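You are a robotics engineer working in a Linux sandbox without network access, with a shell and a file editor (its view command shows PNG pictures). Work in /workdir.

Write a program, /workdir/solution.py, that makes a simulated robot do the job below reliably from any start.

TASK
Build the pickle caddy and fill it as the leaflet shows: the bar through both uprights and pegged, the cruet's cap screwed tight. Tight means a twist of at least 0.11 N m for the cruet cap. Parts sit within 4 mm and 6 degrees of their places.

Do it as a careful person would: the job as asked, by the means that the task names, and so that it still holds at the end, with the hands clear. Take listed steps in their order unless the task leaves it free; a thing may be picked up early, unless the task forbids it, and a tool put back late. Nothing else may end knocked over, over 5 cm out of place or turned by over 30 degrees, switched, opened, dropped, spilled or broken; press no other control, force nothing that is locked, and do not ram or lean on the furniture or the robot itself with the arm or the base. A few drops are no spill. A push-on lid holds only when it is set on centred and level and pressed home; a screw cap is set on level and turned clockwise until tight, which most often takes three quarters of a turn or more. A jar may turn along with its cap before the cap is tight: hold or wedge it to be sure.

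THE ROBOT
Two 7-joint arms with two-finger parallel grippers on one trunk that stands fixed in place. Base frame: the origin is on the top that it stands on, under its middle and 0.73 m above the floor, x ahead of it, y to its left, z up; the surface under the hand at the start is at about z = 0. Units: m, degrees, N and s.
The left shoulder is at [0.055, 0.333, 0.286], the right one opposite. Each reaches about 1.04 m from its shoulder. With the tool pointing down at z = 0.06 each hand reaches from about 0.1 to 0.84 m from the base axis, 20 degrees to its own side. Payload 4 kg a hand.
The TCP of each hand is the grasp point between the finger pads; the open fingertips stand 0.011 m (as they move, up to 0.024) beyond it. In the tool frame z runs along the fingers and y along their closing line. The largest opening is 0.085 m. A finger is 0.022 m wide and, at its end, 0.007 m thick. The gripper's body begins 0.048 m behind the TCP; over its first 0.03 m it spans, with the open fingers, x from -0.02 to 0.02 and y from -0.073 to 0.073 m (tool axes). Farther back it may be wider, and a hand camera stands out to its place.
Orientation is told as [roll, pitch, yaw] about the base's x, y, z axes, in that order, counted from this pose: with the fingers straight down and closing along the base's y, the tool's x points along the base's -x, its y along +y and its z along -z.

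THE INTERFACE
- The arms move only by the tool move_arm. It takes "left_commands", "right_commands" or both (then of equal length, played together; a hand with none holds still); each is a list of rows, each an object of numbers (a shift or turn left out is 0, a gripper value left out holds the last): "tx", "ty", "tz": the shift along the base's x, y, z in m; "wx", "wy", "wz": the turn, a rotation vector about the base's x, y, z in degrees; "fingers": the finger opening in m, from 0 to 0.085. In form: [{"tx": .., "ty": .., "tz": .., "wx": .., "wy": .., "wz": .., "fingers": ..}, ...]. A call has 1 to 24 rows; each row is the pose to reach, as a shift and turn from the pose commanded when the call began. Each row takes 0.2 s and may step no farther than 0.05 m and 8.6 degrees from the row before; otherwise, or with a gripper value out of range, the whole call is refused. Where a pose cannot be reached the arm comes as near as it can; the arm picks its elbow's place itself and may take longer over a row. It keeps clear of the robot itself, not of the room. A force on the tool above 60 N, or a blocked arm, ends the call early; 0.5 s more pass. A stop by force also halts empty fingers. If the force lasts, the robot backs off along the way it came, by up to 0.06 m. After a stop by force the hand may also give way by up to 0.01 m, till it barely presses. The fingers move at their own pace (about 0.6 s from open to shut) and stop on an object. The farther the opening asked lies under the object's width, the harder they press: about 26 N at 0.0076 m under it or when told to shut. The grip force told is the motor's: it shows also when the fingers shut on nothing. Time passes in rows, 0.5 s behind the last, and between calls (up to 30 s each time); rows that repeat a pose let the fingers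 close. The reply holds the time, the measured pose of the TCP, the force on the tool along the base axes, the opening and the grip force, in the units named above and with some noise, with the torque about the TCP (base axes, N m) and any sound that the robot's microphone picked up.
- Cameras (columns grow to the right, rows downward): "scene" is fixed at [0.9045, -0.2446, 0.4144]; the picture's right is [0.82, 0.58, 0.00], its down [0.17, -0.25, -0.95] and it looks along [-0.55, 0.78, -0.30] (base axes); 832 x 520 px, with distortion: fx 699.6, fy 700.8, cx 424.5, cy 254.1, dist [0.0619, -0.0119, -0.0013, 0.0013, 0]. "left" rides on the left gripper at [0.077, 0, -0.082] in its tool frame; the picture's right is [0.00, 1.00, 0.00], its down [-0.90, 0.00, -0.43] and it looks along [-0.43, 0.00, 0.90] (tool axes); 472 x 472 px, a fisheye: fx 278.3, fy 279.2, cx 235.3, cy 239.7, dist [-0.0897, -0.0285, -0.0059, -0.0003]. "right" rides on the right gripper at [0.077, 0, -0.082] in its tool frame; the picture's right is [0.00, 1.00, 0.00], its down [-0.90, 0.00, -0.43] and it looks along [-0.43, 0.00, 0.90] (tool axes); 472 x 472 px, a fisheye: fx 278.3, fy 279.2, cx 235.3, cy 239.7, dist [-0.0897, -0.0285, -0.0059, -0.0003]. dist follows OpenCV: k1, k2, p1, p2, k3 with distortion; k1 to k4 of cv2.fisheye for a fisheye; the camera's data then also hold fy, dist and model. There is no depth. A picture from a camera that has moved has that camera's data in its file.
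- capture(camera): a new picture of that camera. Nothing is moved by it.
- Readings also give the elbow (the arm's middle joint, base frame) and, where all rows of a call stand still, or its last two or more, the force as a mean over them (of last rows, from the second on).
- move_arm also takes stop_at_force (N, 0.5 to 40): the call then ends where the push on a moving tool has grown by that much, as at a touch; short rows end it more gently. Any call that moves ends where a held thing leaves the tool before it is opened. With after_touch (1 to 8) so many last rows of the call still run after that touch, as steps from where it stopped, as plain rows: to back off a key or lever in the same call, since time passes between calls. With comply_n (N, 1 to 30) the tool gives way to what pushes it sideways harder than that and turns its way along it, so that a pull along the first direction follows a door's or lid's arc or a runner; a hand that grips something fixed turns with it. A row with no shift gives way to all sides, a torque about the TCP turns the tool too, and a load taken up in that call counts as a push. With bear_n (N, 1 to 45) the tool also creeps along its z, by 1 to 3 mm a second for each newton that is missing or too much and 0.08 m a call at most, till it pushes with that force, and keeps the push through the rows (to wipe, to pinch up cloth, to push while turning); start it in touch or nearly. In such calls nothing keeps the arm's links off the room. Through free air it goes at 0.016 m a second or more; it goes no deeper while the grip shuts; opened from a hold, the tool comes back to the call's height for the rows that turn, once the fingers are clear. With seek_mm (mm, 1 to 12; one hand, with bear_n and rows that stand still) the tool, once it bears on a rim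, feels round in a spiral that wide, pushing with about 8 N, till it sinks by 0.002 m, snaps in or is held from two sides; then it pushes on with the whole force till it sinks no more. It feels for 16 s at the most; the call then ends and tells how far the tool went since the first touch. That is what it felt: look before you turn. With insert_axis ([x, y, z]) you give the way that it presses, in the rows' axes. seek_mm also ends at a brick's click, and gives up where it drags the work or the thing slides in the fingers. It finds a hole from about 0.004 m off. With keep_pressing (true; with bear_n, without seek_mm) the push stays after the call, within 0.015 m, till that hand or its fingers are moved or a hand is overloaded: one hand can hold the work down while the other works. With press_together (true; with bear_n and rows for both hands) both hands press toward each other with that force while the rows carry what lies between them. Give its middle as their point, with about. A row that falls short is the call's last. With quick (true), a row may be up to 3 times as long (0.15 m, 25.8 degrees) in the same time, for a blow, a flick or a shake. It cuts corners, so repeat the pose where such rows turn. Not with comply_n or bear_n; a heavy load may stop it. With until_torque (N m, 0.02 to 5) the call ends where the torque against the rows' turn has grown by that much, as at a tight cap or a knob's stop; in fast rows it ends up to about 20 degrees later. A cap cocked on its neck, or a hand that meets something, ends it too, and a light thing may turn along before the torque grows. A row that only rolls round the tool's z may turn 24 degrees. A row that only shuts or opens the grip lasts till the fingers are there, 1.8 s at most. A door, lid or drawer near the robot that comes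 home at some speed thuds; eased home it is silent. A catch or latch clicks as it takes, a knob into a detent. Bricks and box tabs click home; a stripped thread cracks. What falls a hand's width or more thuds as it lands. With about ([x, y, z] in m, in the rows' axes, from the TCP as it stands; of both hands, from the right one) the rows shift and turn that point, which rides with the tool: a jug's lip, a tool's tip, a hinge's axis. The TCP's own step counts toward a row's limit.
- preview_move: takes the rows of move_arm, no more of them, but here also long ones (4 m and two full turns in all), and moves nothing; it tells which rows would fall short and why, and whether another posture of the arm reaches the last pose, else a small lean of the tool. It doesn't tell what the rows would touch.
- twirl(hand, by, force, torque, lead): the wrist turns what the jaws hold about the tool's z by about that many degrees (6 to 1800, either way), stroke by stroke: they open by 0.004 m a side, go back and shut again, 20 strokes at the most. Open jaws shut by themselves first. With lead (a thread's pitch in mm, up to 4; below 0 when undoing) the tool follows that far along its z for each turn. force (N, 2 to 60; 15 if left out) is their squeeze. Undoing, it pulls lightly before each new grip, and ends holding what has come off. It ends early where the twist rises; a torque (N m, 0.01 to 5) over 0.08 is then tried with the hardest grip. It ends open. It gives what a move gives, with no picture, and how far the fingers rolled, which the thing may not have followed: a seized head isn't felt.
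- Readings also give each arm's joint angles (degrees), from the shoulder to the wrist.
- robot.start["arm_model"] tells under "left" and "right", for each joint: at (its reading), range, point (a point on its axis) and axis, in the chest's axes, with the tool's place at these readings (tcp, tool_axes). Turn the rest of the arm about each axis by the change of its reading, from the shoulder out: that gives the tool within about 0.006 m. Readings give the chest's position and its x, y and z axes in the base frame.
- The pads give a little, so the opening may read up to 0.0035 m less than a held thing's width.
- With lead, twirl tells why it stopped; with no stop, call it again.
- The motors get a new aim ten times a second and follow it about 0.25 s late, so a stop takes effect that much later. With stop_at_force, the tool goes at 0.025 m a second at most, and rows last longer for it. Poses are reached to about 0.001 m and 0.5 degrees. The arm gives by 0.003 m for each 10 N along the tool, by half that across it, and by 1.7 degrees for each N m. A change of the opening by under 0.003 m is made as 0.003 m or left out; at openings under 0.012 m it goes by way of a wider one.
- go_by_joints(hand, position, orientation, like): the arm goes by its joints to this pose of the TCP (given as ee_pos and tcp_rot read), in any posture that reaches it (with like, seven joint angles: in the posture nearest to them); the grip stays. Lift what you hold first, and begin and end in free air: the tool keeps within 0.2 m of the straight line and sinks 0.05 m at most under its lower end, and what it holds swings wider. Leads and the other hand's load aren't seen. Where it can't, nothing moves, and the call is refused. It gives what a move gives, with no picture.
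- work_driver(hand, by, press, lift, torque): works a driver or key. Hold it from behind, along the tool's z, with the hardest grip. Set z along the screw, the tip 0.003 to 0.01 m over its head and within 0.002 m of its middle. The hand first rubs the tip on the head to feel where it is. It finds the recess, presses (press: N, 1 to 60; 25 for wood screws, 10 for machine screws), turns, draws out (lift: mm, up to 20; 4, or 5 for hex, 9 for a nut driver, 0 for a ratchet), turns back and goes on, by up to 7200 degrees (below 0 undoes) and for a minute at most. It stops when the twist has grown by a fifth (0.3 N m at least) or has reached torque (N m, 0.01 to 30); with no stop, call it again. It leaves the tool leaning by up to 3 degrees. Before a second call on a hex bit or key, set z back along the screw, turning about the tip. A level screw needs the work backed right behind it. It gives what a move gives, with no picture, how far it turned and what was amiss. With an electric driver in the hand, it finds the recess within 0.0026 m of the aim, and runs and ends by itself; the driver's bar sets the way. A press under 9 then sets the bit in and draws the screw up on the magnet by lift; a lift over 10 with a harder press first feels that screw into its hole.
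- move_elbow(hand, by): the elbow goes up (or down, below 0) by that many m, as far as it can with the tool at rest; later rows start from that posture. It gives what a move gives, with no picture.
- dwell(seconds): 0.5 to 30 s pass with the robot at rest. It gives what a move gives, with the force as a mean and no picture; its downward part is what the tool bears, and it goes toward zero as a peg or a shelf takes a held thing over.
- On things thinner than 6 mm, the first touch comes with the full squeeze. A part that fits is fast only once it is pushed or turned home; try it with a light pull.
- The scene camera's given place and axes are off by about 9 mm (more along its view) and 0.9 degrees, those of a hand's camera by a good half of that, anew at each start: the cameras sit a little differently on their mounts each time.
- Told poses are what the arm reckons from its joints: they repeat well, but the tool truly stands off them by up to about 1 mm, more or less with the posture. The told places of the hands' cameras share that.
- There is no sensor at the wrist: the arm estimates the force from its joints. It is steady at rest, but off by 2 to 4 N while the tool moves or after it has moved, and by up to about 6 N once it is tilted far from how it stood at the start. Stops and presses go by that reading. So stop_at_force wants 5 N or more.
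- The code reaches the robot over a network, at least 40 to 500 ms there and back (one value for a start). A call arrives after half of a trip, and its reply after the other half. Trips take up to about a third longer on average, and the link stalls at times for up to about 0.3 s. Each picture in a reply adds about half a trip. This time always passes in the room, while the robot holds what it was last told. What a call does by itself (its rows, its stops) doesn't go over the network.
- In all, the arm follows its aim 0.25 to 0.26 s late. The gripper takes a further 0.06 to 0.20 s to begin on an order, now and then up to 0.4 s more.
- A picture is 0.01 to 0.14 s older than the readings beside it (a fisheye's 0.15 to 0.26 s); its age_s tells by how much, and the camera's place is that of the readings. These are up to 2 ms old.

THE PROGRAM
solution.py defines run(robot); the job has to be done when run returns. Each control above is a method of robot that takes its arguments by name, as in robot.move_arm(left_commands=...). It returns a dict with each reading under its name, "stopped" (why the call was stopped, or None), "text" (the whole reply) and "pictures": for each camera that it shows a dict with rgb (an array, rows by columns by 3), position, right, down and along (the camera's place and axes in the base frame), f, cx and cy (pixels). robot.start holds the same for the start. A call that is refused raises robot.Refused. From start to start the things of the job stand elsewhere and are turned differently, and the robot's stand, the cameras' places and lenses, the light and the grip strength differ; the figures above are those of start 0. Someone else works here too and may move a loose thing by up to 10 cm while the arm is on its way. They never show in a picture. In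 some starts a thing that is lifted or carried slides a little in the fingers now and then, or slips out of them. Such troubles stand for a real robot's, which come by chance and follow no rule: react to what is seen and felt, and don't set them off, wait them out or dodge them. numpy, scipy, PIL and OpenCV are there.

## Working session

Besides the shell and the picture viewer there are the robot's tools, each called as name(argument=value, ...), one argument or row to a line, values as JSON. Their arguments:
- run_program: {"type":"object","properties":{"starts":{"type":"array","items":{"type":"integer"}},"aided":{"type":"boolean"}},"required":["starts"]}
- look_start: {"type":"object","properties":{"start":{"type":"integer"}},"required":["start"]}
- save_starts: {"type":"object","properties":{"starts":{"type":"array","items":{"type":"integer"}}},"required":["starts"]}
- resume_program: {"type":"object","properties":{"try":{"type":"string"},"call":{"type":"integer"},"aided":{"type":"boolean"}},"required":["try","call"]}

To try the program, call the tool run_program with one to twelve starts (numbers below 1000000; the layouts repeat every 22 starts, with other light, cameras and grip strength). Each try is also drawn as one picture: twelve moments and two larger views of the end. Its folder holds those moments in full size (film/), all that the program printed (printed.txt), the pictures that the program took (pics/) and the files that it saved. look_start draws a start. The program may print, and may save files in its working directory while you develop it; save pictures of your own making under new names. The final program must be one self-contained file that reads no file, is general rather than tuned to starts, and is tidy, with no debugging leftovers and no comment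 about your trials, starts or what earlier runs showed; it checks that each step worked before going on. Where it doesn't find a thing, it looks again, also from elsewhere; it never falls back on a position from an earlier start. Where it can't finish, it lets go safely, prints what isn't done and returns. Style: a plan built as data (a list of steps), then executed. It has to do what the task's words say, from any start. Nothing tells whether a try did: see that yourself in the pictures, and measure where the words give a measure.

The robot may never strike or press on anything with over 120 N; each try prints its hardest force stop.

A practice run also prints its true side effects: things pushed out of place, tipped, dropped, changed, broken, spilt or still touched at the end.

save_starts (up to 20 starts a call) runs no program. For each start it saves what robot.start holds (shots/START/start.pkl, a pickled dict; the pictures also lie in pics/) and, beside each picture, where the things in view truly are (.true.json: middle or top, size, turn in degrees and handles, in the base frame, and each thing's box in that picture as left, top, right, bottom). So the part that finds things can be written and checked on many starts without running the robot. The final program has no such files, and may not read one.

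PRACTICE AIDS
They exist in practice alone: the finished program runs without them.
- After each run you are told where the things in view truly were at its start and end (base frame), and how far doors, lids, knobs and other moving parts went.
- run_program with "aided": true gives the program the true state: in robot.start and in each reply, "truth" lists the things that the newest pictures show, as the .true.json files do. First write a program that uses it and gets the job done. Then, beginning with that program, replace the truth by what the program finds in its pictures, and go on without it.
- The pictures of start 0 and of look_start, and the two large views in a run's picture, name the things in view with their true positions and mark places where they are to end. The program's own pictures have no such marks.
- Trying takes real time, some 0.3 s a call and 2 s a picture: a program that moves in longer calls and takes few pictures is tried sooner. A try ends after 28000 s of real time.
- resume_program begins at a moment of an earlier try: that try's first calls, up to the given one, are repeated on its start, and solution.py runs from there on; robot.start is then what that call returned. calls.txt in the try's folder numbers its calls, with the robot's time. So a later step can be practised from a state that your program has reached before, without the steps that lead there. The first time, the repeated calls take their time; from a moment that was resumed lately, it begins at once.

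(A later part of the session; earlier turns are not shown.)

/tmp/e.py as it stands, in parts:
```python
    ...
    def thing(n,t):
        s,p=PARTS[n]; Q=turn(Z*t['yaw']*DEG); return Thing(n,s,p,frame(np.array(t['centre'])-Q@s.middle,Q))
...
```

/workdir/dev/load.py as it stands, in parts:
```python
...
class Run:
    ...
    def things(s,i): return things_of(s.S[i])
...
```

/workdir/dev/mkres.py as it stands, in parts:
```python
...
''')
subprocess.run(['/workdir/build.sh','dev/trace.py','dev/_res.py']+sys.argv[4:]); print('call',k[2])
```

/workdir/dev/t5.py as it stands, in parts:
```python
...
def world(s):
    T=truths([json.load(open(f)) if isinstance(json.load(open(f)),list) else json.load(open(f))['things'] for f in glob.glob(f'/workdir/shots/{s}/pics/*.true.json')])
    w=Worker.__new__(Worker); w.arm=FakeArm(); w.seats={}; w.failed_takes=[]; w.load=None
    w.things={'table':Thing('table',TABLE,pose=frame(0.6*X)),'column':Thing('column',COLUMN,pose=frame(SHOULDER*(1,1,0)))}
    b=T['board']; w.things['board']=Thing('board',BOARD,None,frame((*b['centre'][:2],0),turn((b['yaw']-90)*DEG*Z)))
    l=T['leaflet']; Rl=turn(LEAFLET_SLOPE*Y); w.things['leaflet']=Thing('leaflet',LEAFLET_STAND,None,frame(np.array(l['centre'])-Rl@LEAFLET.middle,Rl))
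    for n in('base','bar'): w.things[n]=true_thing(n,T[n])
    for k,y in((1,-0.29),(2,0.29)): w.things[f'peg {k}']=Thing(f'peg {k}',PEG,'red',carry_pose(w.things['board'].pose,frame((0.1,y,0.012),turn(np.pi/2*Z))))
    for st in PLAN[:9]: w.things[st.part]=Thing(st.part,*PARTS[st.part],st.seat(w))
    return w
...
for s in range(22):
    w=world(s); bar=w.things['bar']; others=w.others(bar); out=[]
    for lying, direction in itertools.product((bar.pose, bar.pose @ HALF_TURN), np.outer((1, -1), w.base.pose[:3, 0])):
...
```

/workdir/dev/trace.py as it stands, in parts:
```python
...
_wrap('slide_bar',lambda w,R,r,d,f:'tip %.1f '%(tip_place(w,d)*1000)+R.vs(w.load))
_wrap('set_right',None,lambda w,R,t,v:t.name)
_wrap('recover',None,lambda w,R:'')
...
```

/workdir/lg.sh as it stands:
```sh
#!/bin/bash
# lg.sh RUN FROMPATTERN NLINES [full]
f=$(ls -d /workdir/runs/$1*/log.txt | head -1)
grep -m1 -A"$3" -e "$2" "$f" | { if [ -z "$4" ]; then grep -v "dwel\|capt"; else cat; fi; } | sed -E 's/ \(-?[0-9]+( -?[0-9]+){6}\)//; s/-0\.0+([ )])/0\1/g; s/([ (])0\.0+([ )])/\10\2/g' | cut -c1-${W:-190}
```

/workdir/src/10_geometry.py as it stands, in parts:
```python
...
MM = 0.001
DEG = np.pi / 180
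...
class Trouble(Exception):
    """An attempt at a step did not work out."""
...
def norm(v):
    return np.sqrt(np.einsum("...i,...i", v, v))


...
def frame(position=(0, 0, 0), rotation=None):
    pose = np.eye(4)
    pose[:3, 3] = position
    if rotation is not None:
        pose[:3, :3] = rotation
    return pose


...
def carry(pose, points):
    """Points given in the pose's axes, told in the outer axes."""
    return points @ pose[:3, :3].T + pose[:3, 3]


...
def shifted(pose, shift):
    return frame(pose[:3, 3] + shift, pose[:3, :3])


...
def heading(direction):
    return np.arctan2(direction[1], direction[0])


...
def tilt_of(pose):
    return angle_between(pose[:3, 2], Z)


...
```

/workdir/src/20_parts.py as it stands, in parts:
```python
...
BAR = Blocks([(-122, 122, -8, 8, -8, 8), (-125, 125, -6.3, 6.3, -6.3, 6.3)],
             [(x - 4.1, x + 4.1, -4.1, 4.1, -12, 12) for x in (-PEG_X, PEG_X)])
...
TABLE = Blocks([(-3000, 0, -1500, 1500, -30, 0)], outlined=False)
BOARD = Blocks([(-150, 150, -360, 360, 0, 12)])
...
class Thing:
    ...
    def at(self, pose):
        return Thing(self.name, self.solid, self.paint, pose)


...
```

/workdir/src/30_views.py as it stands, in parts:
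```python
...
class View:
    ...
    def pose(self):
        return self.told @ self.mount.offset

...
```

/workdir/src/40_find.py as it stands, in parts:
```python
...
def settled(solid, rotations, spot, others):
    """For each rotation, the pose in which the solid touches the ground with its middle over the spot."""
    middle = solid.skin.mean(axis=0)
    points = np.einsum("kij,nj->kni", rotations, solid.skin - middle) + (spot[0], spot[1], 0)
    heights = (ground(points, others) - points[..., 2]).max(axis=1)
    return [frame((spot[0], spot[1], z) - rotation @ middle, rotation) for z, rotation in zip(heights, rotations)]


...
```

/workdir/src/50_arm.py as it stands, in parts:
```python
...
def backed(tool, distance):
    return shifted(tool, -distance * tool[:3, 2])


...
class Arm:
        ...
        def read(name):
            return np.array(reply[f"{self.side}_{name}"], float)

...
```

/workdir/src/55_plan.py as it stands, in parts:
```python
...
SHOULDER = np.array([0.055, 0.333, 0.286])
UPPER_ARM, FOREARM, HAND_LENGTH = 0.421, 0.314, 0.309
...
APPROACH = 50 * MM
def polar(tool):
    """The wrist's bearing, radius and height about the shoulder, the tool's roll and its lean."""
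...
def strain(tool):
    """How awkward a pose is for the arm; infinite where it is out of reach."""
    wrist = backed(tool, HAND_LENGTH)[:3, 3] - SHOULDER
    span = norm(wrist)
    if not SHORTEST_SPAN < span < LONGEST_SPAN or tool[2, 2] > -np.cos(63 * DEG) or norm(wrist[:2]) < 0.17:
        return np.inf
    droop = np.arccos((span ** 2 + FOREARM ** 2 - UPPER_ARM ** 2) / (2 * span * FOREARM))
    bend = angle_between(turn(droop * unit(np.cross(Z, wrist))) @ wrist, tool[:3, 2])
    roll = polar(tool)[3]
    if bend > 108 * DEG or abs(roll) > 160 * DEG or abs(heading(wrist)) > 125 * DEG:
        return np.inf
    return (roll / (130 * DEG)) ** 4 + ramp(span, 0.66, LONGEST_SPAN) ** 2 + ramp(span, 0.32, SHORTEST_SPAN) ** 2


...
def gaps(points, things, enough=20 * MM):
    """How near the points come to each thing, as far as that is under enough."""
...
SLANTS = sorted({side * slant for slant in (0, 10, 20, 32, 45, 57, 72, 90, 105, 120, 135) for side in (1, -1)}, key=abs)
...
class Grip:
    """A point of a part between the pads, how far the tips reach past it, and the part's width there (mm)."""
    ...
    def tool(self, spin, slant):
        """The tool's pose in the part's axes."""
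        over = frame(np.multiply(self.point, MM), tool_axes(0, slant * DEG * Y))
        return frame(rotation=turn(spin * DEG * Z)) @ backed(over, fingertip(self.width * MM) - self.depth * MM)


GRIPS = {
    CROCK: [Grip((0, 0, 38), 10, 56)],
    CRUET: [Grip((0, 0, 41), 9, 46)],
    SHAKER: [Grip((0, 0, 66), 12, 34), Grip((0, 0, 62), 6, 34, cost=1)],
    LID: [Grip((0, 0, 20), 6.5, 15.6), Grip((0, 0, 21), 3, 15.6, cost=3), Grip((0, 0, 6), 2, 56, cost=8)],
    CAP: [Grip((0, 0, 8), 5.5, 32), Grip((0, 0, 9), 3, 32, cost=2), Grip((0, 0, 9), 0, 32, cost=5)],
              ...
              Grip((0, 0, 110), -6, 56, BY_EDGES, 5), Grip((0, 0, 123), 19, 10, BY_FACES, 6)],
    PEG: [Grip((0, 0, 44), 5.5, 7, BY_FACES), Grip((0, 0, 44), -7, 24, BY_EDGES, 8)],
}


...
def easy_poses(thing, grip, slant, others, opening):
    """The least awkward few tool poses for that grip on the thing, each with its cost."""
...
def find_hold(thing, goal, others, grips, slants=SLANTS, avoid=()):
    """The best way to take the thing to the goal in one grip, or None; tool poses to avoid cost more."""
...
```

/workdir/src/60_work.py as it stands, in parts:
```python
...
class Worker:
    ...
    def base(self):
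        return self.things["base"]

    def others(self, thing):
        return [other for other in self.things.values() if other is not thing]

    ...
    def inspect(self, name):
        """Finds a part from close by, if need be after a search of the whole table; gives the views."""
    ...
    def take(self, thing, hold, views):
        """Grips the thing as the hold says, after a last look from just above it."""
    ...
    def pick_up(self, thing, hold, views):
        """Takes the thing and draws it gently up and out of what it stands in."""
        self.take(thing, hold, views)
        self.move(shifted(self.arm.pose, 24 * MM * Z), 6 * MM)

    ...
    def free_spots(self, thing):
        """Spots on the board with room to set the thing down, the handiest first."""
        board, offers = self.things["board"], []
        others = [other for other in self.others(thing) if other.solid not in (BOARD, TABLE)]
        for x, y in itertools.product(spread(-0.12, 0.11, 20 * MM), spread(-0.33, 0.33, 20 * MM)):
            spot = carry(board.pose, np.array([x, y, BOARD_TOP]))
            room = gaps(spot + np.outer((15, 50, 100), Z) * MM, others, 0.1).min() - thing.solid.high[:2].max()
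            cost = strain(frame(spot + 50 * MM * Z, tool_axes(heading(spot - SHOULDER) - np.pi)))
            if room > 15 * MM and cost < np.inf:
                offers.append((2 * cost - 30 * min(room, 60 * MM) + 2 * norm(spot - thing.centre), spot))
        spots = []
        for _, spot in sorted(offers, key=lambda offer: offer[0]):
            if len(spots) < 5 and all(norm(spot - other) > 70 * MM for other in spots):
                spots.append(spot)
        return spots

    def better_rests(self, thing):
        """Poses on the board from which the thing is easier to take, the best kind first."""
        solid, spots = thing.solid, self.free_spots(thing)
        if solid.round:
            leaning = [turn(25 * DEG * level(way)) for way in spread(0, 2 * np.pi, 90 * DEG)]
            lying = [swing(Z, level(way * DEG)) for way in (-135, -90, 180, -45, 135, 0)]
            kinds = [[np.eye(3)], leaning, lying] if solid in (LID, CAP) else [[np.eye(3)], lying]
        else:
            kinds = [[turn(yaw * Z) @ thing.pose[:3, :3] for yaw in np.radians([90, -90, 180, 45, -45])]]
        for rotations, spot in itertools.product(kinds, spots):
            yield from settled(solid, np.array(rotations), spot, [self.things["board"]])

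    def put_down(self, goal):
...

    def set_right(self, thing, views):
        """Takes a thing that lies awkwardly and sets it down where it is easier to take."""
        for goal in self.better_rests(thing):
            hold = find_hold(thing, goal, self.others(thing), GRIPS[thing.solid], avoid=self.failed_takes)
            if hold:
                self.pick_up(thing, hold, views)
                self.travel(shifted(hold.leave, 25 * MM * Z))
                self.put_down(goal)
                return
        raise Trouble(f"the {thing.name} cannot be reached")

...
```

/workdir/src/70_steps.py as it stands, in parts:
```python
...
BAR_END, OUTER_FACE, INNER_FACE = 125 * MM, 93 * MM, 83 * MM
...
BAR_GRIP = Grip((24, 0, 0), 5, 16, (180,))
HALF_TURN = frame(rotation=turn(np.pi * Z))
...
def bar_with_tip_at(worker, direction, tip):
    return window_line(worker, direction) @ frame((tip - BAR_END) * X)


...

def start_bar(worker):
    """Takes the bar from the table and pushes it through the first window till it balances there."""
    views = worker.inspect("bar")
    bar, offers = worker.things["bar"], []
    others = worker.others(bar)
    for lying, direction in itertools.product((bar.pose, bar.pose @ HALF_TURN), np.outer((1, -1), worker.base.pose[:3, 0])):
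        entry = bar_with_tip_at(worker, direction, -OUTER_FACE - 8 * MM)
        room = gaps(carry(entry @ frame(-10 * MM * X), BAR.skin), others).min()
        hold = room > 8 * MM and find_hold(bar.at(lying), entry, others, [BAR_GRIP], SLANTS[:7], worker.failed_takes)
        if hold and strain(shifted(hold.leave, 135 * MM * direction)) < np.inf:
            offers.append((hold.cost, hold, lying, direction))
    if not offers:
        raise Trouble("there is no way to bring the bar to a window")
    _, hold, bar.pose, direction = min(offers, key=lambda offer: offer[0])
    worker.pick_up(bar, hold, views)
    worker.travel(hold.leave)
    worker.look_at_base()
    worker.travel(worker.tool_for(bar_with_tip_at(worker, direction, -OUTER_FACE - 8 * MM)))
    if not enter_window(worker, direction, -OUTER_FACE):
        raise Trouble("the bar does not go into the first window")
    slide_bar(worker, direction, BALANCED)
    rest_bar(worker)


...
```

```bash
cd /workdir/dev && python3 - <<'E'
s=open('t5.py').read()
s=s.replace("    b=T['board'];","    T.setdefault('board',dict(centre=[0.37,0.65,0.015],yaw=90)); T.setdefault('leaflet',dict(centre=[0.09,0.64,0.133]))\n    b=T['board'];")
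s=s.replace("    w=world(s); bar","    try: w=world(s)\n    except KeyError as e: print(s,'no',e); continue\n    bar")
open('t5.py','w').write(s)
E
python3 t5.py 2>&1 | sed 's/np.float64//g' | tail -30
```

```text
0 [0.35  0.693] [((2.2), 86, 'lean0', -42, -64, -45), ((5.5), 86, 'lean0', 143, -64, -45)]
1 [0.361 0.687] [((1.9), 80, 'lean0', -26, -58, -40), ((6.7), 80, 'lean0', 157, -58, -40)]
2 [0.381 0.657] [((2.2), 95, 'lean0', -20, -83, -63), ((5.9), -85, 'lean0', -20, 147, 139)]
3 [0.358 0.597] []
4 [0.466 0.584] [((2.6), 99, 'lean0', -35, -98, -81), ((4.6), -81, 'lean0', -35, 134, 124)]
5 [0.43  0.686] [((2.0), 87, 'lean0', -46, -71, -54), ((5.2), 87, 'lean0', 139, -71, -54)]
6 [0.406 0.684] [((8.3), -179, 'lean10', -41, -148, -140), ((12.6), -179, 'lean10', 130, -148, -140)]
7 [0.363 0.609] [((2.2), 85, 'lean0', -27, -80, -57), ((6.1), -95, 'lean0', -27, 153, 146)]
8 [0.445 0.618] [((7.9), 170, 'lean10', -29, -147, -138), ((12.7), 170, 'lean10', 146, -147, -138)]
9 [0.415 0.665] []
10 [0.391 0.643] [((2.2), 91, 'lean0', -37, -81, -61), ((6.1), 91, 'lean0', 147, -81, -61)]
11 [0.341 0.6  ] [((2.7), 91, 'lean0', -34, -88, -63), ((6.3), -89, 'lean0', -34, 150, 142)]
12 [0.452 0.703] [((1.8), 76, 'lean0', -34, -55, -41), ((6.1), 76, 'lean0', 150, -55, -41)]
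13 [0.405 0.593] [((3.1), 105, 'lean0', -33, -102, -84), ((5.0), -75, 'lean0', -33, 135, 124)]
14 [0.417 0.687] []
15 [0.39 0.65] [((2.1), 90, 'lean0', -34, -79, -59), ((6.3), 90, 'lean0', 150, -79, -59)]
16 [0.391 0.623] []
17 [0.421 0.609] [((1.9), 69, 'lean0', -35, -60, -42), ((6.0), 69, 'lean0', 149, -60, -42)]
18 [0.408 0.648] [((2.2), 94, 'lean0', -26, -84, -65), ((6.0), -86, 'lean0', -26, 145, 137)]
19 [0.405 0.65 ] [((2.1), 90, 'lean0', -29, -79, -60), ((6.7), -90, 'lean0', -29, 148, 141)]
20 [0.39 0.65] [((2.6), 90, 'lean0', -45, -79, -59), ((6.3), 90, 'lean0', 141, -79, -59)]
21 [0.39 0.55] [((3.1), 90, 'lean0', -47, -96, -73), ((5.8), 90, 'lean0', 140, -96, -73)]
```

```bash
cd /workdir && sed -i 's/abs(roll) > 160 \* DEG/abs(roll) > 172 * DEG/' src/55_plan.py && cd dev && sed -e '/^for s in range/,$d' t5.py > t5h.py && cat > a2.py <<'E'
exec(open('t5h.py').read())
for s in (3,9,14,16):
    w=world(s); bar=w.things['bar']; others=w.others(bar)
    for direction in np.outer((1,-1),w.base.pose[:3,0]):
        entry = bar_with_tip_at(w, direction, -OUTER_FACE - 8 * MM)
        room = gaps(carry(entry @ frame(-10 * MM * X), BAR.skin), others).min()
        print(s,np.round(direction,2),'room %.0f'%(room*1000))
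        for sl in SLANTS[:5]:
            t=entry@BAR_GRIP.tool(180,sl); wr=backed(t,HAND_LENGTH)[:3,3]-SHOULDER
            print('   ',sl,'%.1f %.1f span %.3f roll %.0f'%(strain(t),strain(backed(t,APPROACH)),norm(wr),polar(t)[3]/DEG),len(easy_poses(bar.at(entry),BAR_GRIP,sl,others,0.025)),[len(easy_poses(bar.at(p),BAR_GRIP,sl,others,0.034)) for p in (bar.pose,bar.pose@HALF_TURN)])
E
python3 a2.py
```

```text
3 [1.   0.05 0.  ] room -37
    0 0.1 0.1 span 0.317 roll 75 1 [0, 0]
    10 0.3 0.2 span 0.307 roll 88 1 [0, 0]
    -10 0.1 0.1 span 0.331 roll 64 1 [0, 0]
    20 0.5 0.4 span 0.302 roll 101 1 [0, 0]
    -20 0.0 0.0 span 0.348 roll 54 1 [0, 0]
3 [-1.   -0.05 -0.  ] room 18
    0 2.1 2.1 span 0.646 roll -156 1 [0, 0]
    10 2.6 3.2 span 0.695 roll -158 1 [0, 0]
    -10 2.0 2.0 span 0.595 roll -154 1 [0, 0]
    20 inf inf span 0.742 roll -160 0 [0, 0]
    -20 1.8 1.8 span 0.543 roll -151 1 [0, 0]
9 [0.95 0.31 0.  ] room -12
    0 0.0 0.0 span 0.339 roll 46 1 [0, 1]
    10 0.1 0.0 span 0.306 roll 56 1 [0, 1]
    -10 0.0 0.0 span 0.372 roll 39 1 [0, 0]
    20 1.0 0.2 span 0.277 roll 68 1 [0, 0]
    -20 0.0 0.0 span 0.405 roll 34 1 [0, 0]
9 [-0.95 -0.31 -0.  ] room 18
    0 inf inf span 0.748 roll -164 0 [0, 1]
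    10 inf inf span 0.800 roll -165 0 [0, 1]
    -10 2.8 2.9 span 0.694 roll -162 1 [0, 0]
    20 inf inf span 0.849 roll -166 0 [0, 0]
    -20 2.3 2.3 span 0.640 roll -161 1 [0, 0]
14 [0.99 0.12 0.  ] room -28
    0 0.1 0.1 span 0.390 roll 64 1 [1, 0]
    10 0.1 0.1 span 0.369 roll 73 1 [1, 0]
    -10 0.0 0.0 span 0.414 roll 56 1 [0, 0]
    20 0.2 0.2 span 0.352 roll 83 1 [0, 0]
    -20 0.0 0.0 span 0.439 roll 49 1 [0, 0]
14 [-0.99 -0.12 -0.  ] room 18
    0 inf inf span 0.745 roll -155 0 [1, 0]
    10 inf inf span 0.794 roll -157 0 [1, 0]
    -10 2.3 2.4 span 0.694 roll -153 1 [0, 0]
    20 inf inf span 0.841 roll -158 0 [0, 0]
    -20 1.8 1.8 span 0.643 roll -150 1 [0, 0]
16 [-1.    0.02  0.  ] room 18
    0 2.0 2.3 span 0.678 roll -153 1 [0, 0]
    10 inf inf span 0.726 roll -155 0 [0, 0]
    -10 1.8 1.8 span 0.628 roll -151 1 [0, 0]
    20 inf inf span 0.772 roll -157 0 [0, 0]
    -20 1.7 1.6 span 0.579 roll -148 1 [0, 0]
16 [ 1.   -0.02 -0.  ] room -52
    0 0.1 0.1 span 0.359 roll 75 1 [0, 0]
    10 0.2 0.2 span 0.348 roll 85 1 [0, 0]
    -10 0.1 0.1 span 0.374 roll 65 1 [0, 0]
    20 0.3 0.3 span 0.341 roll 96 1 [0, 0]
    -20 0.0 0.0 span 0.391 roll 57 1 [0, 0]
```

```bash
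cd /workdir && python3 - <<'E'
def sub(f,a,b):
    s=open(f).read(); assert s.count(a)==1,(f,a,s.count(a)); open(f,'w').write(s.replace(a,b))
W='src/60_work.py'; S='src/70_steps.py'
sub('src/55_plan.py','''BY_EDGES, 8)],
}''','''BY_EDGES, 8)],
    BAR: [Grip((along, 0, 0), 5, 16, (0, 180), abs(along) / 15) for along in (0, 35, -35, 65, -65, 90, -90)],
}''')
sub(W,'''others, 0.1).min() - thing.solid.high[:2].max()''','''others, 0.1).min() - min(thing.solid.high[:2].max(), 40 * MM)''')
sub(W,'''np.radians([90, -90, 180, 45, -45])]]
        for rotations, spot in itertools.product(kinds, spots):
            yield from settled(solid, np.array(rotations), spot, [self.things["board"]])
''','''np.radians([90, -90, 180, 0, 45, -45])]]
        board = self.things["board"]
        others = [other for other in self.others(thing) if other.solid not in (BOARD, TABLE)]
        for rotations, spot in itertools.product(kinds, spots):
            for pose in settled(solid, np.array(rotations), spot, [board]):
                if gaps(carry(pose, solid.skin), others).min() > 12 * MM:
                    yield pose
''')
sub(W,'''    def set_right(self, thing, views):
        """Takes a thing that lies awkwardly and sets it down where it is easier to take."""
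        for goal in self.better_rests(thing):''','''    def set_right(self, thing, views, suits=None):
        """Takes a thing that lies awkwardly and sets it down where it is easier to take (and suits, if told)."""
        for goal in filter(suits or (lambda pose: True), self.better_rests(thing)):''')
s=open(S).read()
a=s.index('def start_bar('); b=s.index('    worker.pick_up(bar, hold, views)')
s=s[:a]+'''def ways_to_thread(worker, pose):
    """The ways to bring the bar from that pose to a window: the hold, the bar's pose for it and the direction."""
    bar, ways = worker.things["bar"], []
    others = worker.others(bar)
    for lying, direction in itertools.product((pose, pose @ HALF_TURN), np.outer((1, -1), worker.base.pose[:3, 0])):
        entry = bar_with_tip_at(worker, direction, -OUTER_FACE - 8 * MM)
        room = gaps(carry(entry @ frame(-10 * MM * X), BAR.skin), others).min()
        hold = room > 8 * MM and find_hold(bar.at(lying), entry, others, [BAR_GRIP], SLANTS[:7], worker.failed_takes)
        if hold and strain(shifted(hold.leave, 135 * MM * direction)) < np.inf:
            ways.append((hold, lying, direction))
    return sorted(ways, key=lambda way: way[0].cost)


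def start_bar(worker):
    """Takes the bar from the table and pushes it through the first window till it balances there."""
    for _ in range(3):
        views, bar = worker.inspect("bar"), worker.things["bar"]
        ways = ways_to_thread(worker, bar.pose)
        if ways:
            break
        worker.set_right(bar, views, lambda pose: ways_to_thread(worker, pose))
    else:
        raise Trouble("there is no way to bring the bar to a window")
    hold, bar.pose, direction = ways[0]
'''+s[b:]
open(S,'w').write(s)
sub('dev/trace.py',"lambda w,R,t,v:t.name)","lambda w,R,t,v,*a:t.name)")
E
cd dev && cat > a2.py <<'E'
exec(open('t5h.py').read())
for s in (3,6,8,9,14,16):
    w=world(s); bar=w.things['bar']; O=w.others(bar); t0=time.time()
    ways=ways_to_thread(w,bar.pose); o=''
    if not ways:
        for g in filter(lambda p:ways_to_thread(w,p),w.better_rests(bar)):
            h=find_hold(bar,g,O,GRIPS[BAR])
            if h:
                o='restage c%.1f grip%s lean%.0f to %s yaw%.0f roll %.0f>%.0f'%(h.cost,h.grip.point,180-tilt_of(h.take)/DEG,np.round(g[:3,3],3),heading(g[:3,0])/DEG,polar(h.take)[3]/DEG,polar(h.leave)[3]/DEG); ways=ways_to_thread(w,g); break
    h=ways[0][0] if ways else None
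    print(s,o,h and 'c%.1f lean%.0f roll %.0f>%.0f'%(h.cost,180-tilt_of(h.take)/DEG,polar(h.take)[3]/DEG,polar(h.leave)[3]/DEG),'%.0fs'%(time.time()-t0))
E
python3 a2.py; cd ..; python3 dev/mkres.py 018_start20 bar
```

```text
3 restage c8.1 grip(-65, 0, 0) lean0 to [0.247 0.78  0.02 ] yaw135 roll -25>-62 c6.4 lean0 roll -71>-156 2s
6  c8.3 lean10 roll -41>-148 0s
8  c7.9 lean10 roll -29>-147 0s
9 restage c7.2 grip(35, 0, 0) lean0 to [0.337 0.45  0.02 ] yaw1 roll -40>24 c11.0 lean10 roll 20>-162 2s
14 restage c6.7 grip(35, 0, 0) lean0 to [0.325 0.487 0.02 ] yaw180 roll -37>33 c9.9 lean10 roll 27>-153 2s
16 restage c9.6 grip(-90, 0, 0) lean0 to [0.303 0.808 0.02 ] yaw134 roll -26>-63 c6.4 lean0 roll -74>-153 2s
call 218
```

resume_program(
  try="018_start20",
  call=507,
  aided=true,
)

```text
start 20: the program ran to its end; ended at 967 s after 152 calls; force stops 0; side effects: none; picture: runs/022_start20/film.png
truly, at the start (base frame, m): caddy base middle [0.39, 0.65, 0.024], turned 90.0 degrees; white pickle crock middle [0.515, 0.585, 0.038], turned -105.0 degrees; blue pickle crock middle [0.452, 1.022, 0.035], turned -66.0 degrees; soy cruet middle [0.36, 0.328, 0.049], turned -22.0 degrees; chilli shaker middle [0.42, 0.899, 0.052], turned -35.0 degrees; caddy upright middle [0.44, 0.45, 0.085], turned 90.0 degrees; locking peg middle [0.47, 0.36, 0.038], turned 90.0 degrees; caddy upright middle [0.44, 0.85, 0.085], turned 90.0 degrees; locking peg middle [0.47, 0.94, 0.038], turned 90.0 degrees; carrying bar middle [0.266, 0.605, 0.02], turned -86.0 degrees; white crock lid middle [0.495, 0.273, 0.02], turned 0.0 degrees; blue crock lid middle [0.226, 0.939, 0.025], turned 133.0 degrees; cruet cap middle [0.178, 0.372, 0.014], turned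 101.0 degrees; pickle caddy leaflet middle [0.089, 0.632, 0.133], turned 92.0 degrees; teal t-shirt middle [0.328, -0.09, 0.022], its own corners (two of the hem, then the upper outer ends) [[0.379, -0.067, 0.003], [0.324, -0.096, 0.002], [0.296, -0.028, 0.001], [0.372, -0.205, 0.002]], the middle of its top edge [0.283, -0.125, 0.002], 22% lying open; black board middle [0.37, 0.65, 0.015], turned 90.0 degrees
truly, at the end (base frame, m): caddy base middle [0.393, 0.651, 0.024], turned 90.0 degrees; white pickle crock middle [0.428, 0.616, 0.044], turned -97.0 degrees; blue pickle crock middle [0.428, 0.688, 0.044], turned -63.0 degrees; soy cruet middle [0.357, 0.616, 0.055], turned -68.0 degrees; chilli shaker middle [0.357, 0.688, 0.058], turned -53.0 degrees; caddy upright middle [0.393, 0.563, 0.091], turned 90.0 degrees; locking peg middle [0.394, 0.751, 0.154], turned 91.0 degrees; caddy upright middle [0.394, 0.74, 0.091], turned 90.0 degrees; locking peg middle [0.393, 0.554, 0.154], turned 90.0 degrees; carrying bar middle [0.394, 0.653, 0.142], turned -90.0 degrees; white crock lid middle [0.429, 0.616, 0.077], turned 78.0 degrees; blue crock lid middle [0.429, 0.689, 0.077], turned 128.0 degrees; cruet cap middle [0.357, 0.616, 0.094], turned 56.0 degrees; black board middle [0.37, 0.65, 0.015], turned 90.0 degrees; teal t-shirt middle [0.328, -0.09, 0.022], its own corners (two of the hem, then the upper outer ends) [[0.379, -0.067, 0.003], [0.324, -0.096, 0.002], [0.296, -0.028, 0.001], [0.372, -0.205, 0.002]], the middle of its top edge [0.283, -0.125, 0.002], 22% lying open; folded yellow t-shirt middle [0.385, -0.395, 0.031], turned 91.0 degrees
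peg 1: the fingers did not close on the peg 1 as they should
review ['white crock', 'blue crock']
```

```bash
cd /workdir && W=150 ./lg.sh 022 "STEP bar" 260 | sed -E 's/ T\([^)]*\)//; s/ cpu[0-9]+//' | head -150
```

```text
==== STEP bar call 0 t752
FIND_STRAYS set()
  #1 move 5  t754 (265.6 605.8 159.1) (0.1 0.1 -90.3) F(1.0 -0.3 1.5) op41.6 
  #4 move 14  t759 (265.2 606.7 160.1) (-0.2 0 170.0) F(-1.3 -0.1 -0.5) op41.6 
LOCATE 0.85 bar (265.7 605.6 20.3) T1.2 err(-0.3 0.6 0.3) trueT0 yawerr0.8 sc(85 81 87)
TAKE bar cost2.4 grip[24, 0, 0] tilt1 roll-46>-79
  #7 move 16  t765 (269.1 581.3 90.0) (-1.1 -0.2 -85.0) F(-1.3 1.0 1.2) op34.4 
  #10 move 1  t767 (269.1 583.0 79.7) (-1.1 -0.2 -85.1) F(0.1 0 1.4) op34.4 
  #11 move 8 stop_a=8 t769 (268.0 581.2 40.1) (-1.4 0.3 -85.1) F(-0.6 0.8 1.6) op34.4 
  #12 move 1  t770 (268.0 581.3 40.3) (-1.4 0.3 -85.1) F(-0.7 0.2 1.5) op16.0 
TAKE bar (265.8 605.8 20.3) T1.2 err(-0.2 0.8 0.3) trueT0 yawerr0.8 sc(85 83)
  #13 move 4  t772 (268.0 581.7 64.2) (-1.4 0.2 -85.1) F(0.4 0.9 -0.9) op16.0 
  #14 move 13  t775 (394.2 400.8 163.1) (0.1 0.1 -89.6) F(0.2 0.4 2.5) op16.0 
SEE_BASE base (391.3 650.4 24.0) T0.0 err(-1.7 -0.6 0) trueT0 yawerr0.5 sc(89)
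  #17 move 4  t778 (393.8 400.3 163.7) (-0.4 0.5 -89.7) F(-0.1 0.3 1.5) op16.0 
SEE_BASE base (391.1 650.4 24.0) T0.0 err(-1.9 -0.6 0) trueT0 yawerr0.5 sc(88)
SEE_LOAD bar (393.1 422.7 144.1) T0.1 err(0.1 -1.3 0.1) trueT0 yawerr0.5 inhand(22.4 -0.3 20.1)(0.4 -0.2 -57.3) sc(82 84)
  #20 move 1  t781 (393.5 403.7 163.6) (-0.3 0.5 -89.6) F(0.4 -0.3 -0.2) op16.0 
  #21 move 1  t781 (394.0 406.8 164.4) (0 0.1 -89.7) F(-0.5 -0.5 -0.2) op16.0 
  #22 move 8 stop_a=6 t784 (393.7 420.8 163.5) (-0.3 0.3 -89.7) F(-0.5 -0.3 0.2) op16.0 
SEE_BASE base (391.4 650.6 24.0) T0.0 err(-1.6 -0.4 0) trueT0 yawerr0.5 sc(90)
ENTER_WINDOW True tip -82.6 sc(88 82 84 90)
  #25 move 24 stop_a=9 t791 (392.4 540.7 163.7) (-0.3 0.2 -89.7) F(-0.1 -2.2 -2.5) op16.0 
SEE_BASE base (392.3 650.6 24.0) T0.0 err(-0.7 -0.4 0) trueT0 yawerr0.4 sc(79)
SLIDE_BAR tip 37.8 bar (392.1 563.3 143.8) T0.1 err(0.1 -1.7 0.8) trueT1 yawerr0.5 sc(79)
  #28 move 1  t793 (392.7 540.9 163.7) (-0.3 0.4 -89.7) F(0 -1.5 -0.7) op16.0 
  #29 move 1  t794 (392.5 541.1 162.7) (-0.3 0.4 -89.7) F(-0.1 -1.3 0.9) op25.2 
  #30 move 4  t795 (392.8 540.3 213.5) (-0.3 0.5 -89.6) F(0.5 1.7 0.4) op25.2 
  #31 move 3  t797 (392.6 563.4 283.8) (0 0.1 -89.8) F(-0.9 0.3 -0.7) op25.2 
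  #34 move 14  t802 (392.1 563.8 283.7) (0 -0.1 169.8) F(-1.2 -0.8 0.7) op25.2 
SEE_BASE base (392.1 650.6 24.0) T0.0 err(-0.9 -0.4 0) trueT0 yawerr0.4 sc(90)
FIND_RESTING_BAR bar (392.7 561.7 143.3) T0.2 err(-0.3 0.7 1.3) trueT0 yawerr0.6 seat(-88.9 0 131.3) sc(90 78 77 77 66 49)
TAKE bar cost0.1 grip[-44.0, 0.0, 0.0] tilt0 roll-52>-43
  #37 move 13  t808 (391.9 606.3 212.6) (-0.1 0.1 -89.4) F(-0.7 -0.7 1.8) op34.0 
  #40 move 1  t810 (392.2 606.5 203.4) (0 0.1 -89.5) F(-0.9 0.2 2.7) op34.0 
  #41 move 9 stop_a=8 t812 (392.6 605.3 162.8) (0 0.1 -89.5) F(-0.7 0.7 1.4) op34.0 
  #42 move 1  t814 (392.9 605.7 162.9) (-0.2 0.4 -89.5) F(-0.8 -0.2 0.9) op16.0 
TAKE bar (392.8 562.1 143.3) T0.2 err(-0.2 1.1 1.3) trueT0 yawerr0.5 sc(76 74)
  #43 move 1  t815 (392.9 605.8 162.9) (-0.2 0.4 -89.5) F(-1.0 -0.1 0.9) op16.0 
  #44 move 8 stop_a=9 t818 (392.2 644.2 164.6) (0.1 0.1 -89.5) F(-0.7 0.6 1.2) op16.0 
SEE_BASE base (393.0 651.6 24.0) T0.0 err(0 0.6 0) trueT0 yawerr0.4 sc(75)
SLIDE_BAR tip 74.0 bar (392.2 600.5 145.0) T0.3 err(-0.8 0.5 2.0) trueT1 yawerr0.5 sc(75)
SEE_BASE base (393.0 651.4 24.0) T0.0 err(0 0.4 0) trueT0 yawerr0.4 sc(78)
SEE_LOAD bar (392.8 600.3 145.0) T0.3 err(-0.2 0.3 2.0) trueT1 yawerr0.6 inhand(-44.0 0.2 19.3)(0.2 -0.1 -57.3) sc(62 31 17 63 63 29)
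  #49 move 1  t822 (393.4 647.6 163.0) (-0.3 -0.2 -90.0) F(-0.2 0.1 1.0) op16.0 
  #50 move 1  t823 (392.7 650.0 164.0) (-0.3 0.4 -89.5) F(-0.7 -0.8 0) op16.0 
  #51 move 8 stop_a=6 t825 (392.7 664.1 163.4) (-0.1 0.2 -89.9) F(-1.1 -1.7 0.9) op16.0 
SEE_BASE base (393.0 651.7 24.0) T0.0 err(0 0.7 0) trueT0 yawerr0.4 sc(73)
ENTER_WINDOW True tip 93.3 sc(31 17 63 63 29 73)
  #54 move 7 stop_a=9 t829 (393.0 696.3 163.8) (-0.1 0.2 -89.9) F(-0.5 -1.5 1.4) op16.0 
SEE_BASE base (393.2 651.2 24.0) T0.0 err(0.2 0.2 0) trueT0 yawerr0.3 sc(67)
SLIDE_BAR tip 126.1 bar (393.2 652.3 144.4) T0.0 err(0.2 1.3 2.4) trueT0 yawerr0.2 sc(67)
  #57 move 1  t832 (393.2 696.4 163.3) (-0.1 0.3 -89.9) F(-0.8 -1.2 3.3) op16.0 
  #58 move 1  t833 (393.3 696.1 161.9) (-0.2 0.3 -89.9) F(-0.9 -0.8 1.2) op25.2 
  #59 move 4  t834 (393.5 695.8 212.4) (-0.1 0.3 -89.9) F(0.5 -0.2 -1.8) op25.2 
  #60 move 4  t836 (393.2 652.5 284.0) (0.1 -0.2 -89.8) F(-0.7 0.9 0.6) op25.2 
  #63 move 14  t841 (393.0 652.6 284.3) (-0.1 -0.1 170.0) F(-0.3 0.5 0.2) op25.2 
SEE_BASE base (392.6 650.8 24.0) T0.0 err(-0.4 -0.2 0) trueT0 yawerr0.4 sc(90)
FIND_RESTING_BAR bar (393.0 650.9 142.7) T0.4 err(0 -0.1 0.7) trueT0 yawerr0.4 seat(0.1 -0.3 130.7) sc(90 78 78 77 72 68)
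==== DONE bar t842
==== STEP peg 1 call 65 t842
FIND_STRAYS set()
  #66 move 10  t847 (440.7 928.3 133.0) (-4.0 17.7 -170.9) F(-1.3 0.8 0.7) op25.2 
  #69 move 5  t850 (479.4 913.1 132.0) (-15.4 -9.4 171.6) F(-1.1 0.6 2.3) op25.2 
LOCATE 0.75 peg 1 (469.7 939.0 38.0) T0.3 err(-0.3 -1.0 0) trueT0 yawerr-0.2 sc(75 21 16 76)
TAKE peg 1 cost10.3 grip[0, 0, 44] tilt10 roll-37>-66
  #72 move 13  t855 (470.4 924.5 136.2) (-0.3 9.9 -90.4) F(-0.3 0.4 0.4) op42.4 
  #75 move 1  t858 (470.8 927.3 126.0) (-0.7 10.2 -90.1) F(-0.7 -0.5 0.5) op42.4 
  #76 move 8 stop_a=8 t860 (469.8 933.2 86.4) (-0.7 10.2 -90.1) F(-1.2 -0.3 0.7) op42.0 
  #77 move 1  t861 (470.6 933.2 87.3) (-0.3 9.9 -90.0) F(-0.4 -0.4 1.8) op16.4 ['stopped in row 1 (left hand): the held thing left
  #78 move 1  t862 (470.6 933.1 87.1) (-0.3 9.8 -90.0) F(-1.0 0 0.6) op42.4 
!!!! TROUBLE the fingers did not close on the peg 1 as they should
RECOVER 
  #79 move 3  t864 (470.8 927.4 116.9) (-0.3 9.9 -90.1) F(-0.9 -0.2 0.3) op42.4 
FIND_STRAYS set()
  #80 move 2  t865 (457.8 910.7 130.8) (7.0 16.7 -88.9) F(-0.4 1.4 0.5) op42.4 
  #83 move 6  t868 (481.3 911.6 131.3) (-16.2 7.8 -131.1) F(-1.8 -0.6 1.0) op42.4 
LOCATE 0.82 peg 1 (468.0 939.7 38.0) T0.4 err(-1.0 -0.3 0) trueT5 yawerr0.9 sc(82 9 12 88)
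TAKE peg 1 cost14.2 grip[0, 0, 44] tilt10 roll142>114
  #86 move 20  t875 (468.7 924.9 135.4) (0.3 -9.9 90.5) F(0.3 -0.6 0.8) op42.4 
  #89 move 1  t877 (468.5 926.2 126.4) (0.2 -10.7 91.2) F(-1.1 0.2 2.1) op42.4 
  #90 move 9 stop_a=8 t880 (467.4 934.5 85.5) (-0.1 -10.2 90.8) F(-0.1 -0.4 1.8) op42.4 
  #91 move 1  t882 (467.7 934.5 86.0) (-0.2 -10.3 90.8) F(0.4 -0.3 1.7) op23.2 
TAKE peg 1 (467.9 939.8 37.8) T0.4 err(-1.1 -0.2 -0.2) trueT5 yawerr1.0 sc(52 71)
  #92 move 4  t883 (467.8 934.7 110.1) (-0.1 -10.2 90.8) F(-0.3 0.8 -2.1) op23.2 
  #93 move 15  t887 (393.5 544.8 232.9) (-0.1 -10.2 90.8) F(-0.3 0.2 1.9) op23.2 
SEE_BASE base (391.8 650.7 24.0) T0.0 err(-1.2 -0.3 0) trueT0 yawerr0.4 sc(91)
SEE_LOAD peg 1 (394.1 550.5 184.6) T0.3 err(-0.9 -0.5 -0.4) trueT4 yawerr1.0 inhand(7.5 -0.4 74.0)(-9.8 -0.1 -56.5) sc(28 36 38 39 28 18)
SEE_BAR bar (391.6 651.2 142.7) T0.4 err(-1.4 0.2 0.7) trueT0 yawerr0.5 seat(0.5 0.3 130.7) sc(79)
  #96 move 1  t890 (391.7 545.3 227.3) (-0.3 -10.4 89.9) F(-1.0 0.1 0.9) op23.2 
  #97 move 14 stop_a=7 t892 (393.2 545.6 223.0) (-0.3 -10.4 90.0) F(0 0.0 2.0) op23.2 ["stopped in row 6 (left hand): the force o
  #98 move 1  t892 (390.2 545.6 232.0) (-0.3 -10.4 90.5) F(-0.8 -0.3 -0.4) op23.2 
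SEE_BASE base (391.6 650.7 24.0) T0.0 err(-1.4 -0.3 0) trueT0 yawerr0.4 sc(90)
SEE_LOAD peg 1 (391.2 551.5 183.9) T0.6 err(-0.8 0.5 -0.1) trueT4 yawerr0.7 inhand(7.2 -0.5 74.0)(-9.8 -0.1 -56.5) sc(43 41 39 43 37 28)
SEE_BAR bar (391.3 651.5 142.7) T0.4 err(-1.7 0.5 0.7) trueT0 yawerr0.6 seat(0.8 0.4 130.7) sc(78)
  #101 move 1  t895 (392.2 545.4 227.4) (0.1 -10.1 90.4) F(-0.9 0.1 0.9) op23.2 
  #102 move 14 stop_a=7 t899 (391.5 546.4 201.5) (-0.3 -10.5 90.5) F(-1.2 0.6 6.4) op23.2 
INSERT height -0.5 sc(41 39 43 37 28 78)
  #103 move 4 bear_n=10 t900 (391.6 546.4 201.3) (-0.3 -10.7 90.5) F(-0.9 0.4 10.0) op23.2 
  #104 move 1  t901 (391.5 545.7 201.5) (-0.3 -10.5 90.4) F(0.2 0.6 4.2) op23.2 
  #105 move 1  t902 (391.5 545.8 201.6) (-0.3 -10.4 90.5) F(0.1 0.3 1.8) op23.2 
  #106 move 1  t903 (391.5 545.8 201.5) (-0.3 -10.4 90.5) F(-0.1 0.2 1.4) op33.2 
  #107 move 4  t904 (390.8 536.6 250.9) (-0.3 -10.4 90.5) F(0.3 0 -0.4) op33.2 
SEE_BASE base (391.6 650.6 24.0) T0.0 err(-1.4 -0.4 0) trueT0 yawerr0.4 sc(87)
IS_SEATED True peg 1 (392.4 551.3 154.0) T0.4 err(-0.6 -0.7 0) trueT0 yawerr0.7 sc(69)
==== DONE peg 1 t906
==== STEP peg 2 call 109 t906
FIND_STRAYS set()
  #110 move 6  t908 (469.0 360.2 136.5) (0 -0.3 109.8) F(-1.0 2.1 -0.8) op33.2 
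  #113 move 11  t913 (468.3 360.0 137.1) (0.3 0.2 -169.8) F(-0.2 0.6 -0.1) op33.2 
LOCATE 0.79 peg 2 (470.0 358.9 38.1) T0.2 err(0 -1.1 0.1) trueT0 yawerr1.5 sc(79 22 16 80)
TAKE peg 2 cost1.6 grip[0, 0, 44] tilt0 roll2>50
  #116 move 2  t916 (470.9 358.7 125.4) (0 0.0 -178.5) F(-0.7 0.5 0.6) op25.2 
  #119 move 1  t918 (469.4 359.7 114.5) (0.3 -0.4 -178.5) F(-0.2 -0.5 2.7) op25.2 
  #120 move 8 stop_a=8 t920 (470.6 359.8 75.4) (0.7 -0.8 -178.0) F(-1.9 0.8 1.7) op25.2 
  #121 move 1  t922 (471.3 359.5 75.5) (0.5 -0.8 -178.0) F(-1.2 2.6 1.2) op7.2 
TAKE peg 2 (470.0 358.7 38.1) T0.6 err(0 -1.3 0.1) trueT0 yawerr1.9 sc(84 80)
  #122 move 5  t923 (470.9 358.9 99.8) (0.7 -0.8 -178.0) F(-0.9 0 -2.4) op6.8 
  #123 move 15  t927 (389.7 751.0 222.3) (-0.3 0.1 -179.4) F(-1.1 0.9 -0.1) op6.8 
SEE_BASE base (393.5 651.0 24.0) T0.0 err(0.5 0 0) trueT0 yawerr0.4 sc(82)
SEE_LOAD peg 2 (389.0 750.6 185.3) T0.6 err(0 -1.4 0.3) trueT1 yawerr-0.4 inhand(-0.7 0.6 63.4)(-0.4 0 -57.3) sc(61 59)
SEE_BAR bar (394.4 650.8 142.7) T0.4 err(0.4 -0.2 0.7) trueT0 yawerr0.4 seat(-0.2 -0.9 130.7) sc(77)
  #126 move 1  t930 (394.9 751.1 217.8) (-0.7 -0.3 -179.3) F(-0.9 -0.1 0.8) op6.8 
  #127 move 14 stop_a=7 t931 (395.0 751.9 213.0) (-0.9 -0.1 -179.3) F(-1.1 0.3 1.8) op6.8 ["stopped in row 6 (left hand): the for
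  #128 move 1  t932 (394.8 750.2 222.8) (-0.1 -0.5 -179.3) F(-0.3 0 -0.4) op6.8 
SEE_BASE base (393.7 650.9 24.0) T0.0 err(0.7 -0.1 0) trueT0 yawerr0.4 sc(89)
SEE_LOAD peg 2 (394.0 749.4 185.4) T0.2 err(0 -0.6 0.4) trueT1 yawerr-0.5 inhand(-0.3 0.9 63.4)(-0.4 0 -57.3) sc(69 69)
SEE_BAR bar (394.5 650.2 142.7) T0.4 err(1.5 -0.8 0.7) trueT0 yawerr0.3 seat(-0.7 -0.8 130.7) sc(79)
  #131 move 1  t935 (394.1 751.2 217.4) (-0.1 -0.5 -179.8) F(-0.4 -0.3 1.1) op6.8 
  #132 move 14 stop_a=7 t938 (394.9 750.5 191.2) (-0.4 -0.3 -179.3) F(-0.2 1.0 1.9) op6.8 
INSERT height -1.7 sc(59 77 89 69 69 79)
  #133 move 4 bear_n=10 t940 (395.4 751.7 190.9) (-0.6 -0.3 -179.3) F(-2.1 0.1 10.5) op6.8 
  #134 move 1  t941 (395.2 751.0 191.2) (-0.5 -0.3 -179.3) F(-1.8 0.5 6.5) op6.8 
  #135 move 1  t942 (395.2 751.1 191.3) (-0.4 -0.3 -179.3) F(-1.6 0.4 4.2) op6.8 
  #136 move 1  t942 (395.1 751.0 191.4) (-0.3 -0.3 -179.3) F(-1.4 0.8 2.5) op6.8 
  #137 move 1  t943 (395.1 751.0 191.2) (-0.3 -0.3 -179.3) F(-1.3 0.9 1.3) op16.0 
  #138 move 4  t945 (395.0 750.4 241.6) (-0.4 -0.3 -179.3) F(-0.2 0.1 0.7) op16.0 
SEE_BASE base (393.1 650.7 24.0) T0.0 err(0.1 -0.3 0) trueT0 yawerr0.4 sc(83)
IS_SEATED True peg 2 (393.4 749.9 155.4) T0.4 err(-0.6 -1.1 1.4) trueT0 yawerr-0.7 sc(60)
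==== DONE peg 2 t946
FIND_BASE 
  #141 move 1  t947 (395.3 750.4 241.5) (-0.3 -0.3 -179.3) F(0 0.1 1.1) op16.0 
  #142 move 10  t950 (373.9 696.3 243.9) (-0.2 -0.1 112.8) F(0.3 1.6 1.7) op16.0 
  #145 move 16  t955 (353.8 619.8 244.4) (0 -0.1 -141.7) F(-1.1 2.2 1.0) op16.0 
  #148 move 16  t960 (433.2 620.8 243.7) (0.1 0.2 -36.6) F(-1.9 0.3 0.4) op16.0 
SEE_BASE base (392.4 651.0 24.0) T0.0 err(-0.6 0 0) trueT0 yawerr0.4 sc(86)
IS_SEATED True upright 1 (393.0 563.0 91.0) T0.0 err(0 0 0) trueT0 yawerr0.4 sc(81)
IS_SEATED True upright 2 (391.8 739.0 91.0) T0.0 err(-2.2 -1.0 0) trueT1 yawerr0.4 sc(78)
IS_SEATED False white crock (427.6 615.2 44.0) T0.0 err(-0.4 -0.8 0) trueT0 sc(0)
IS_SEATED False white crock (427.6 615.2 44.0) T0.0 err(-0.4 -0.8 0) trueT0 sc(0)
```

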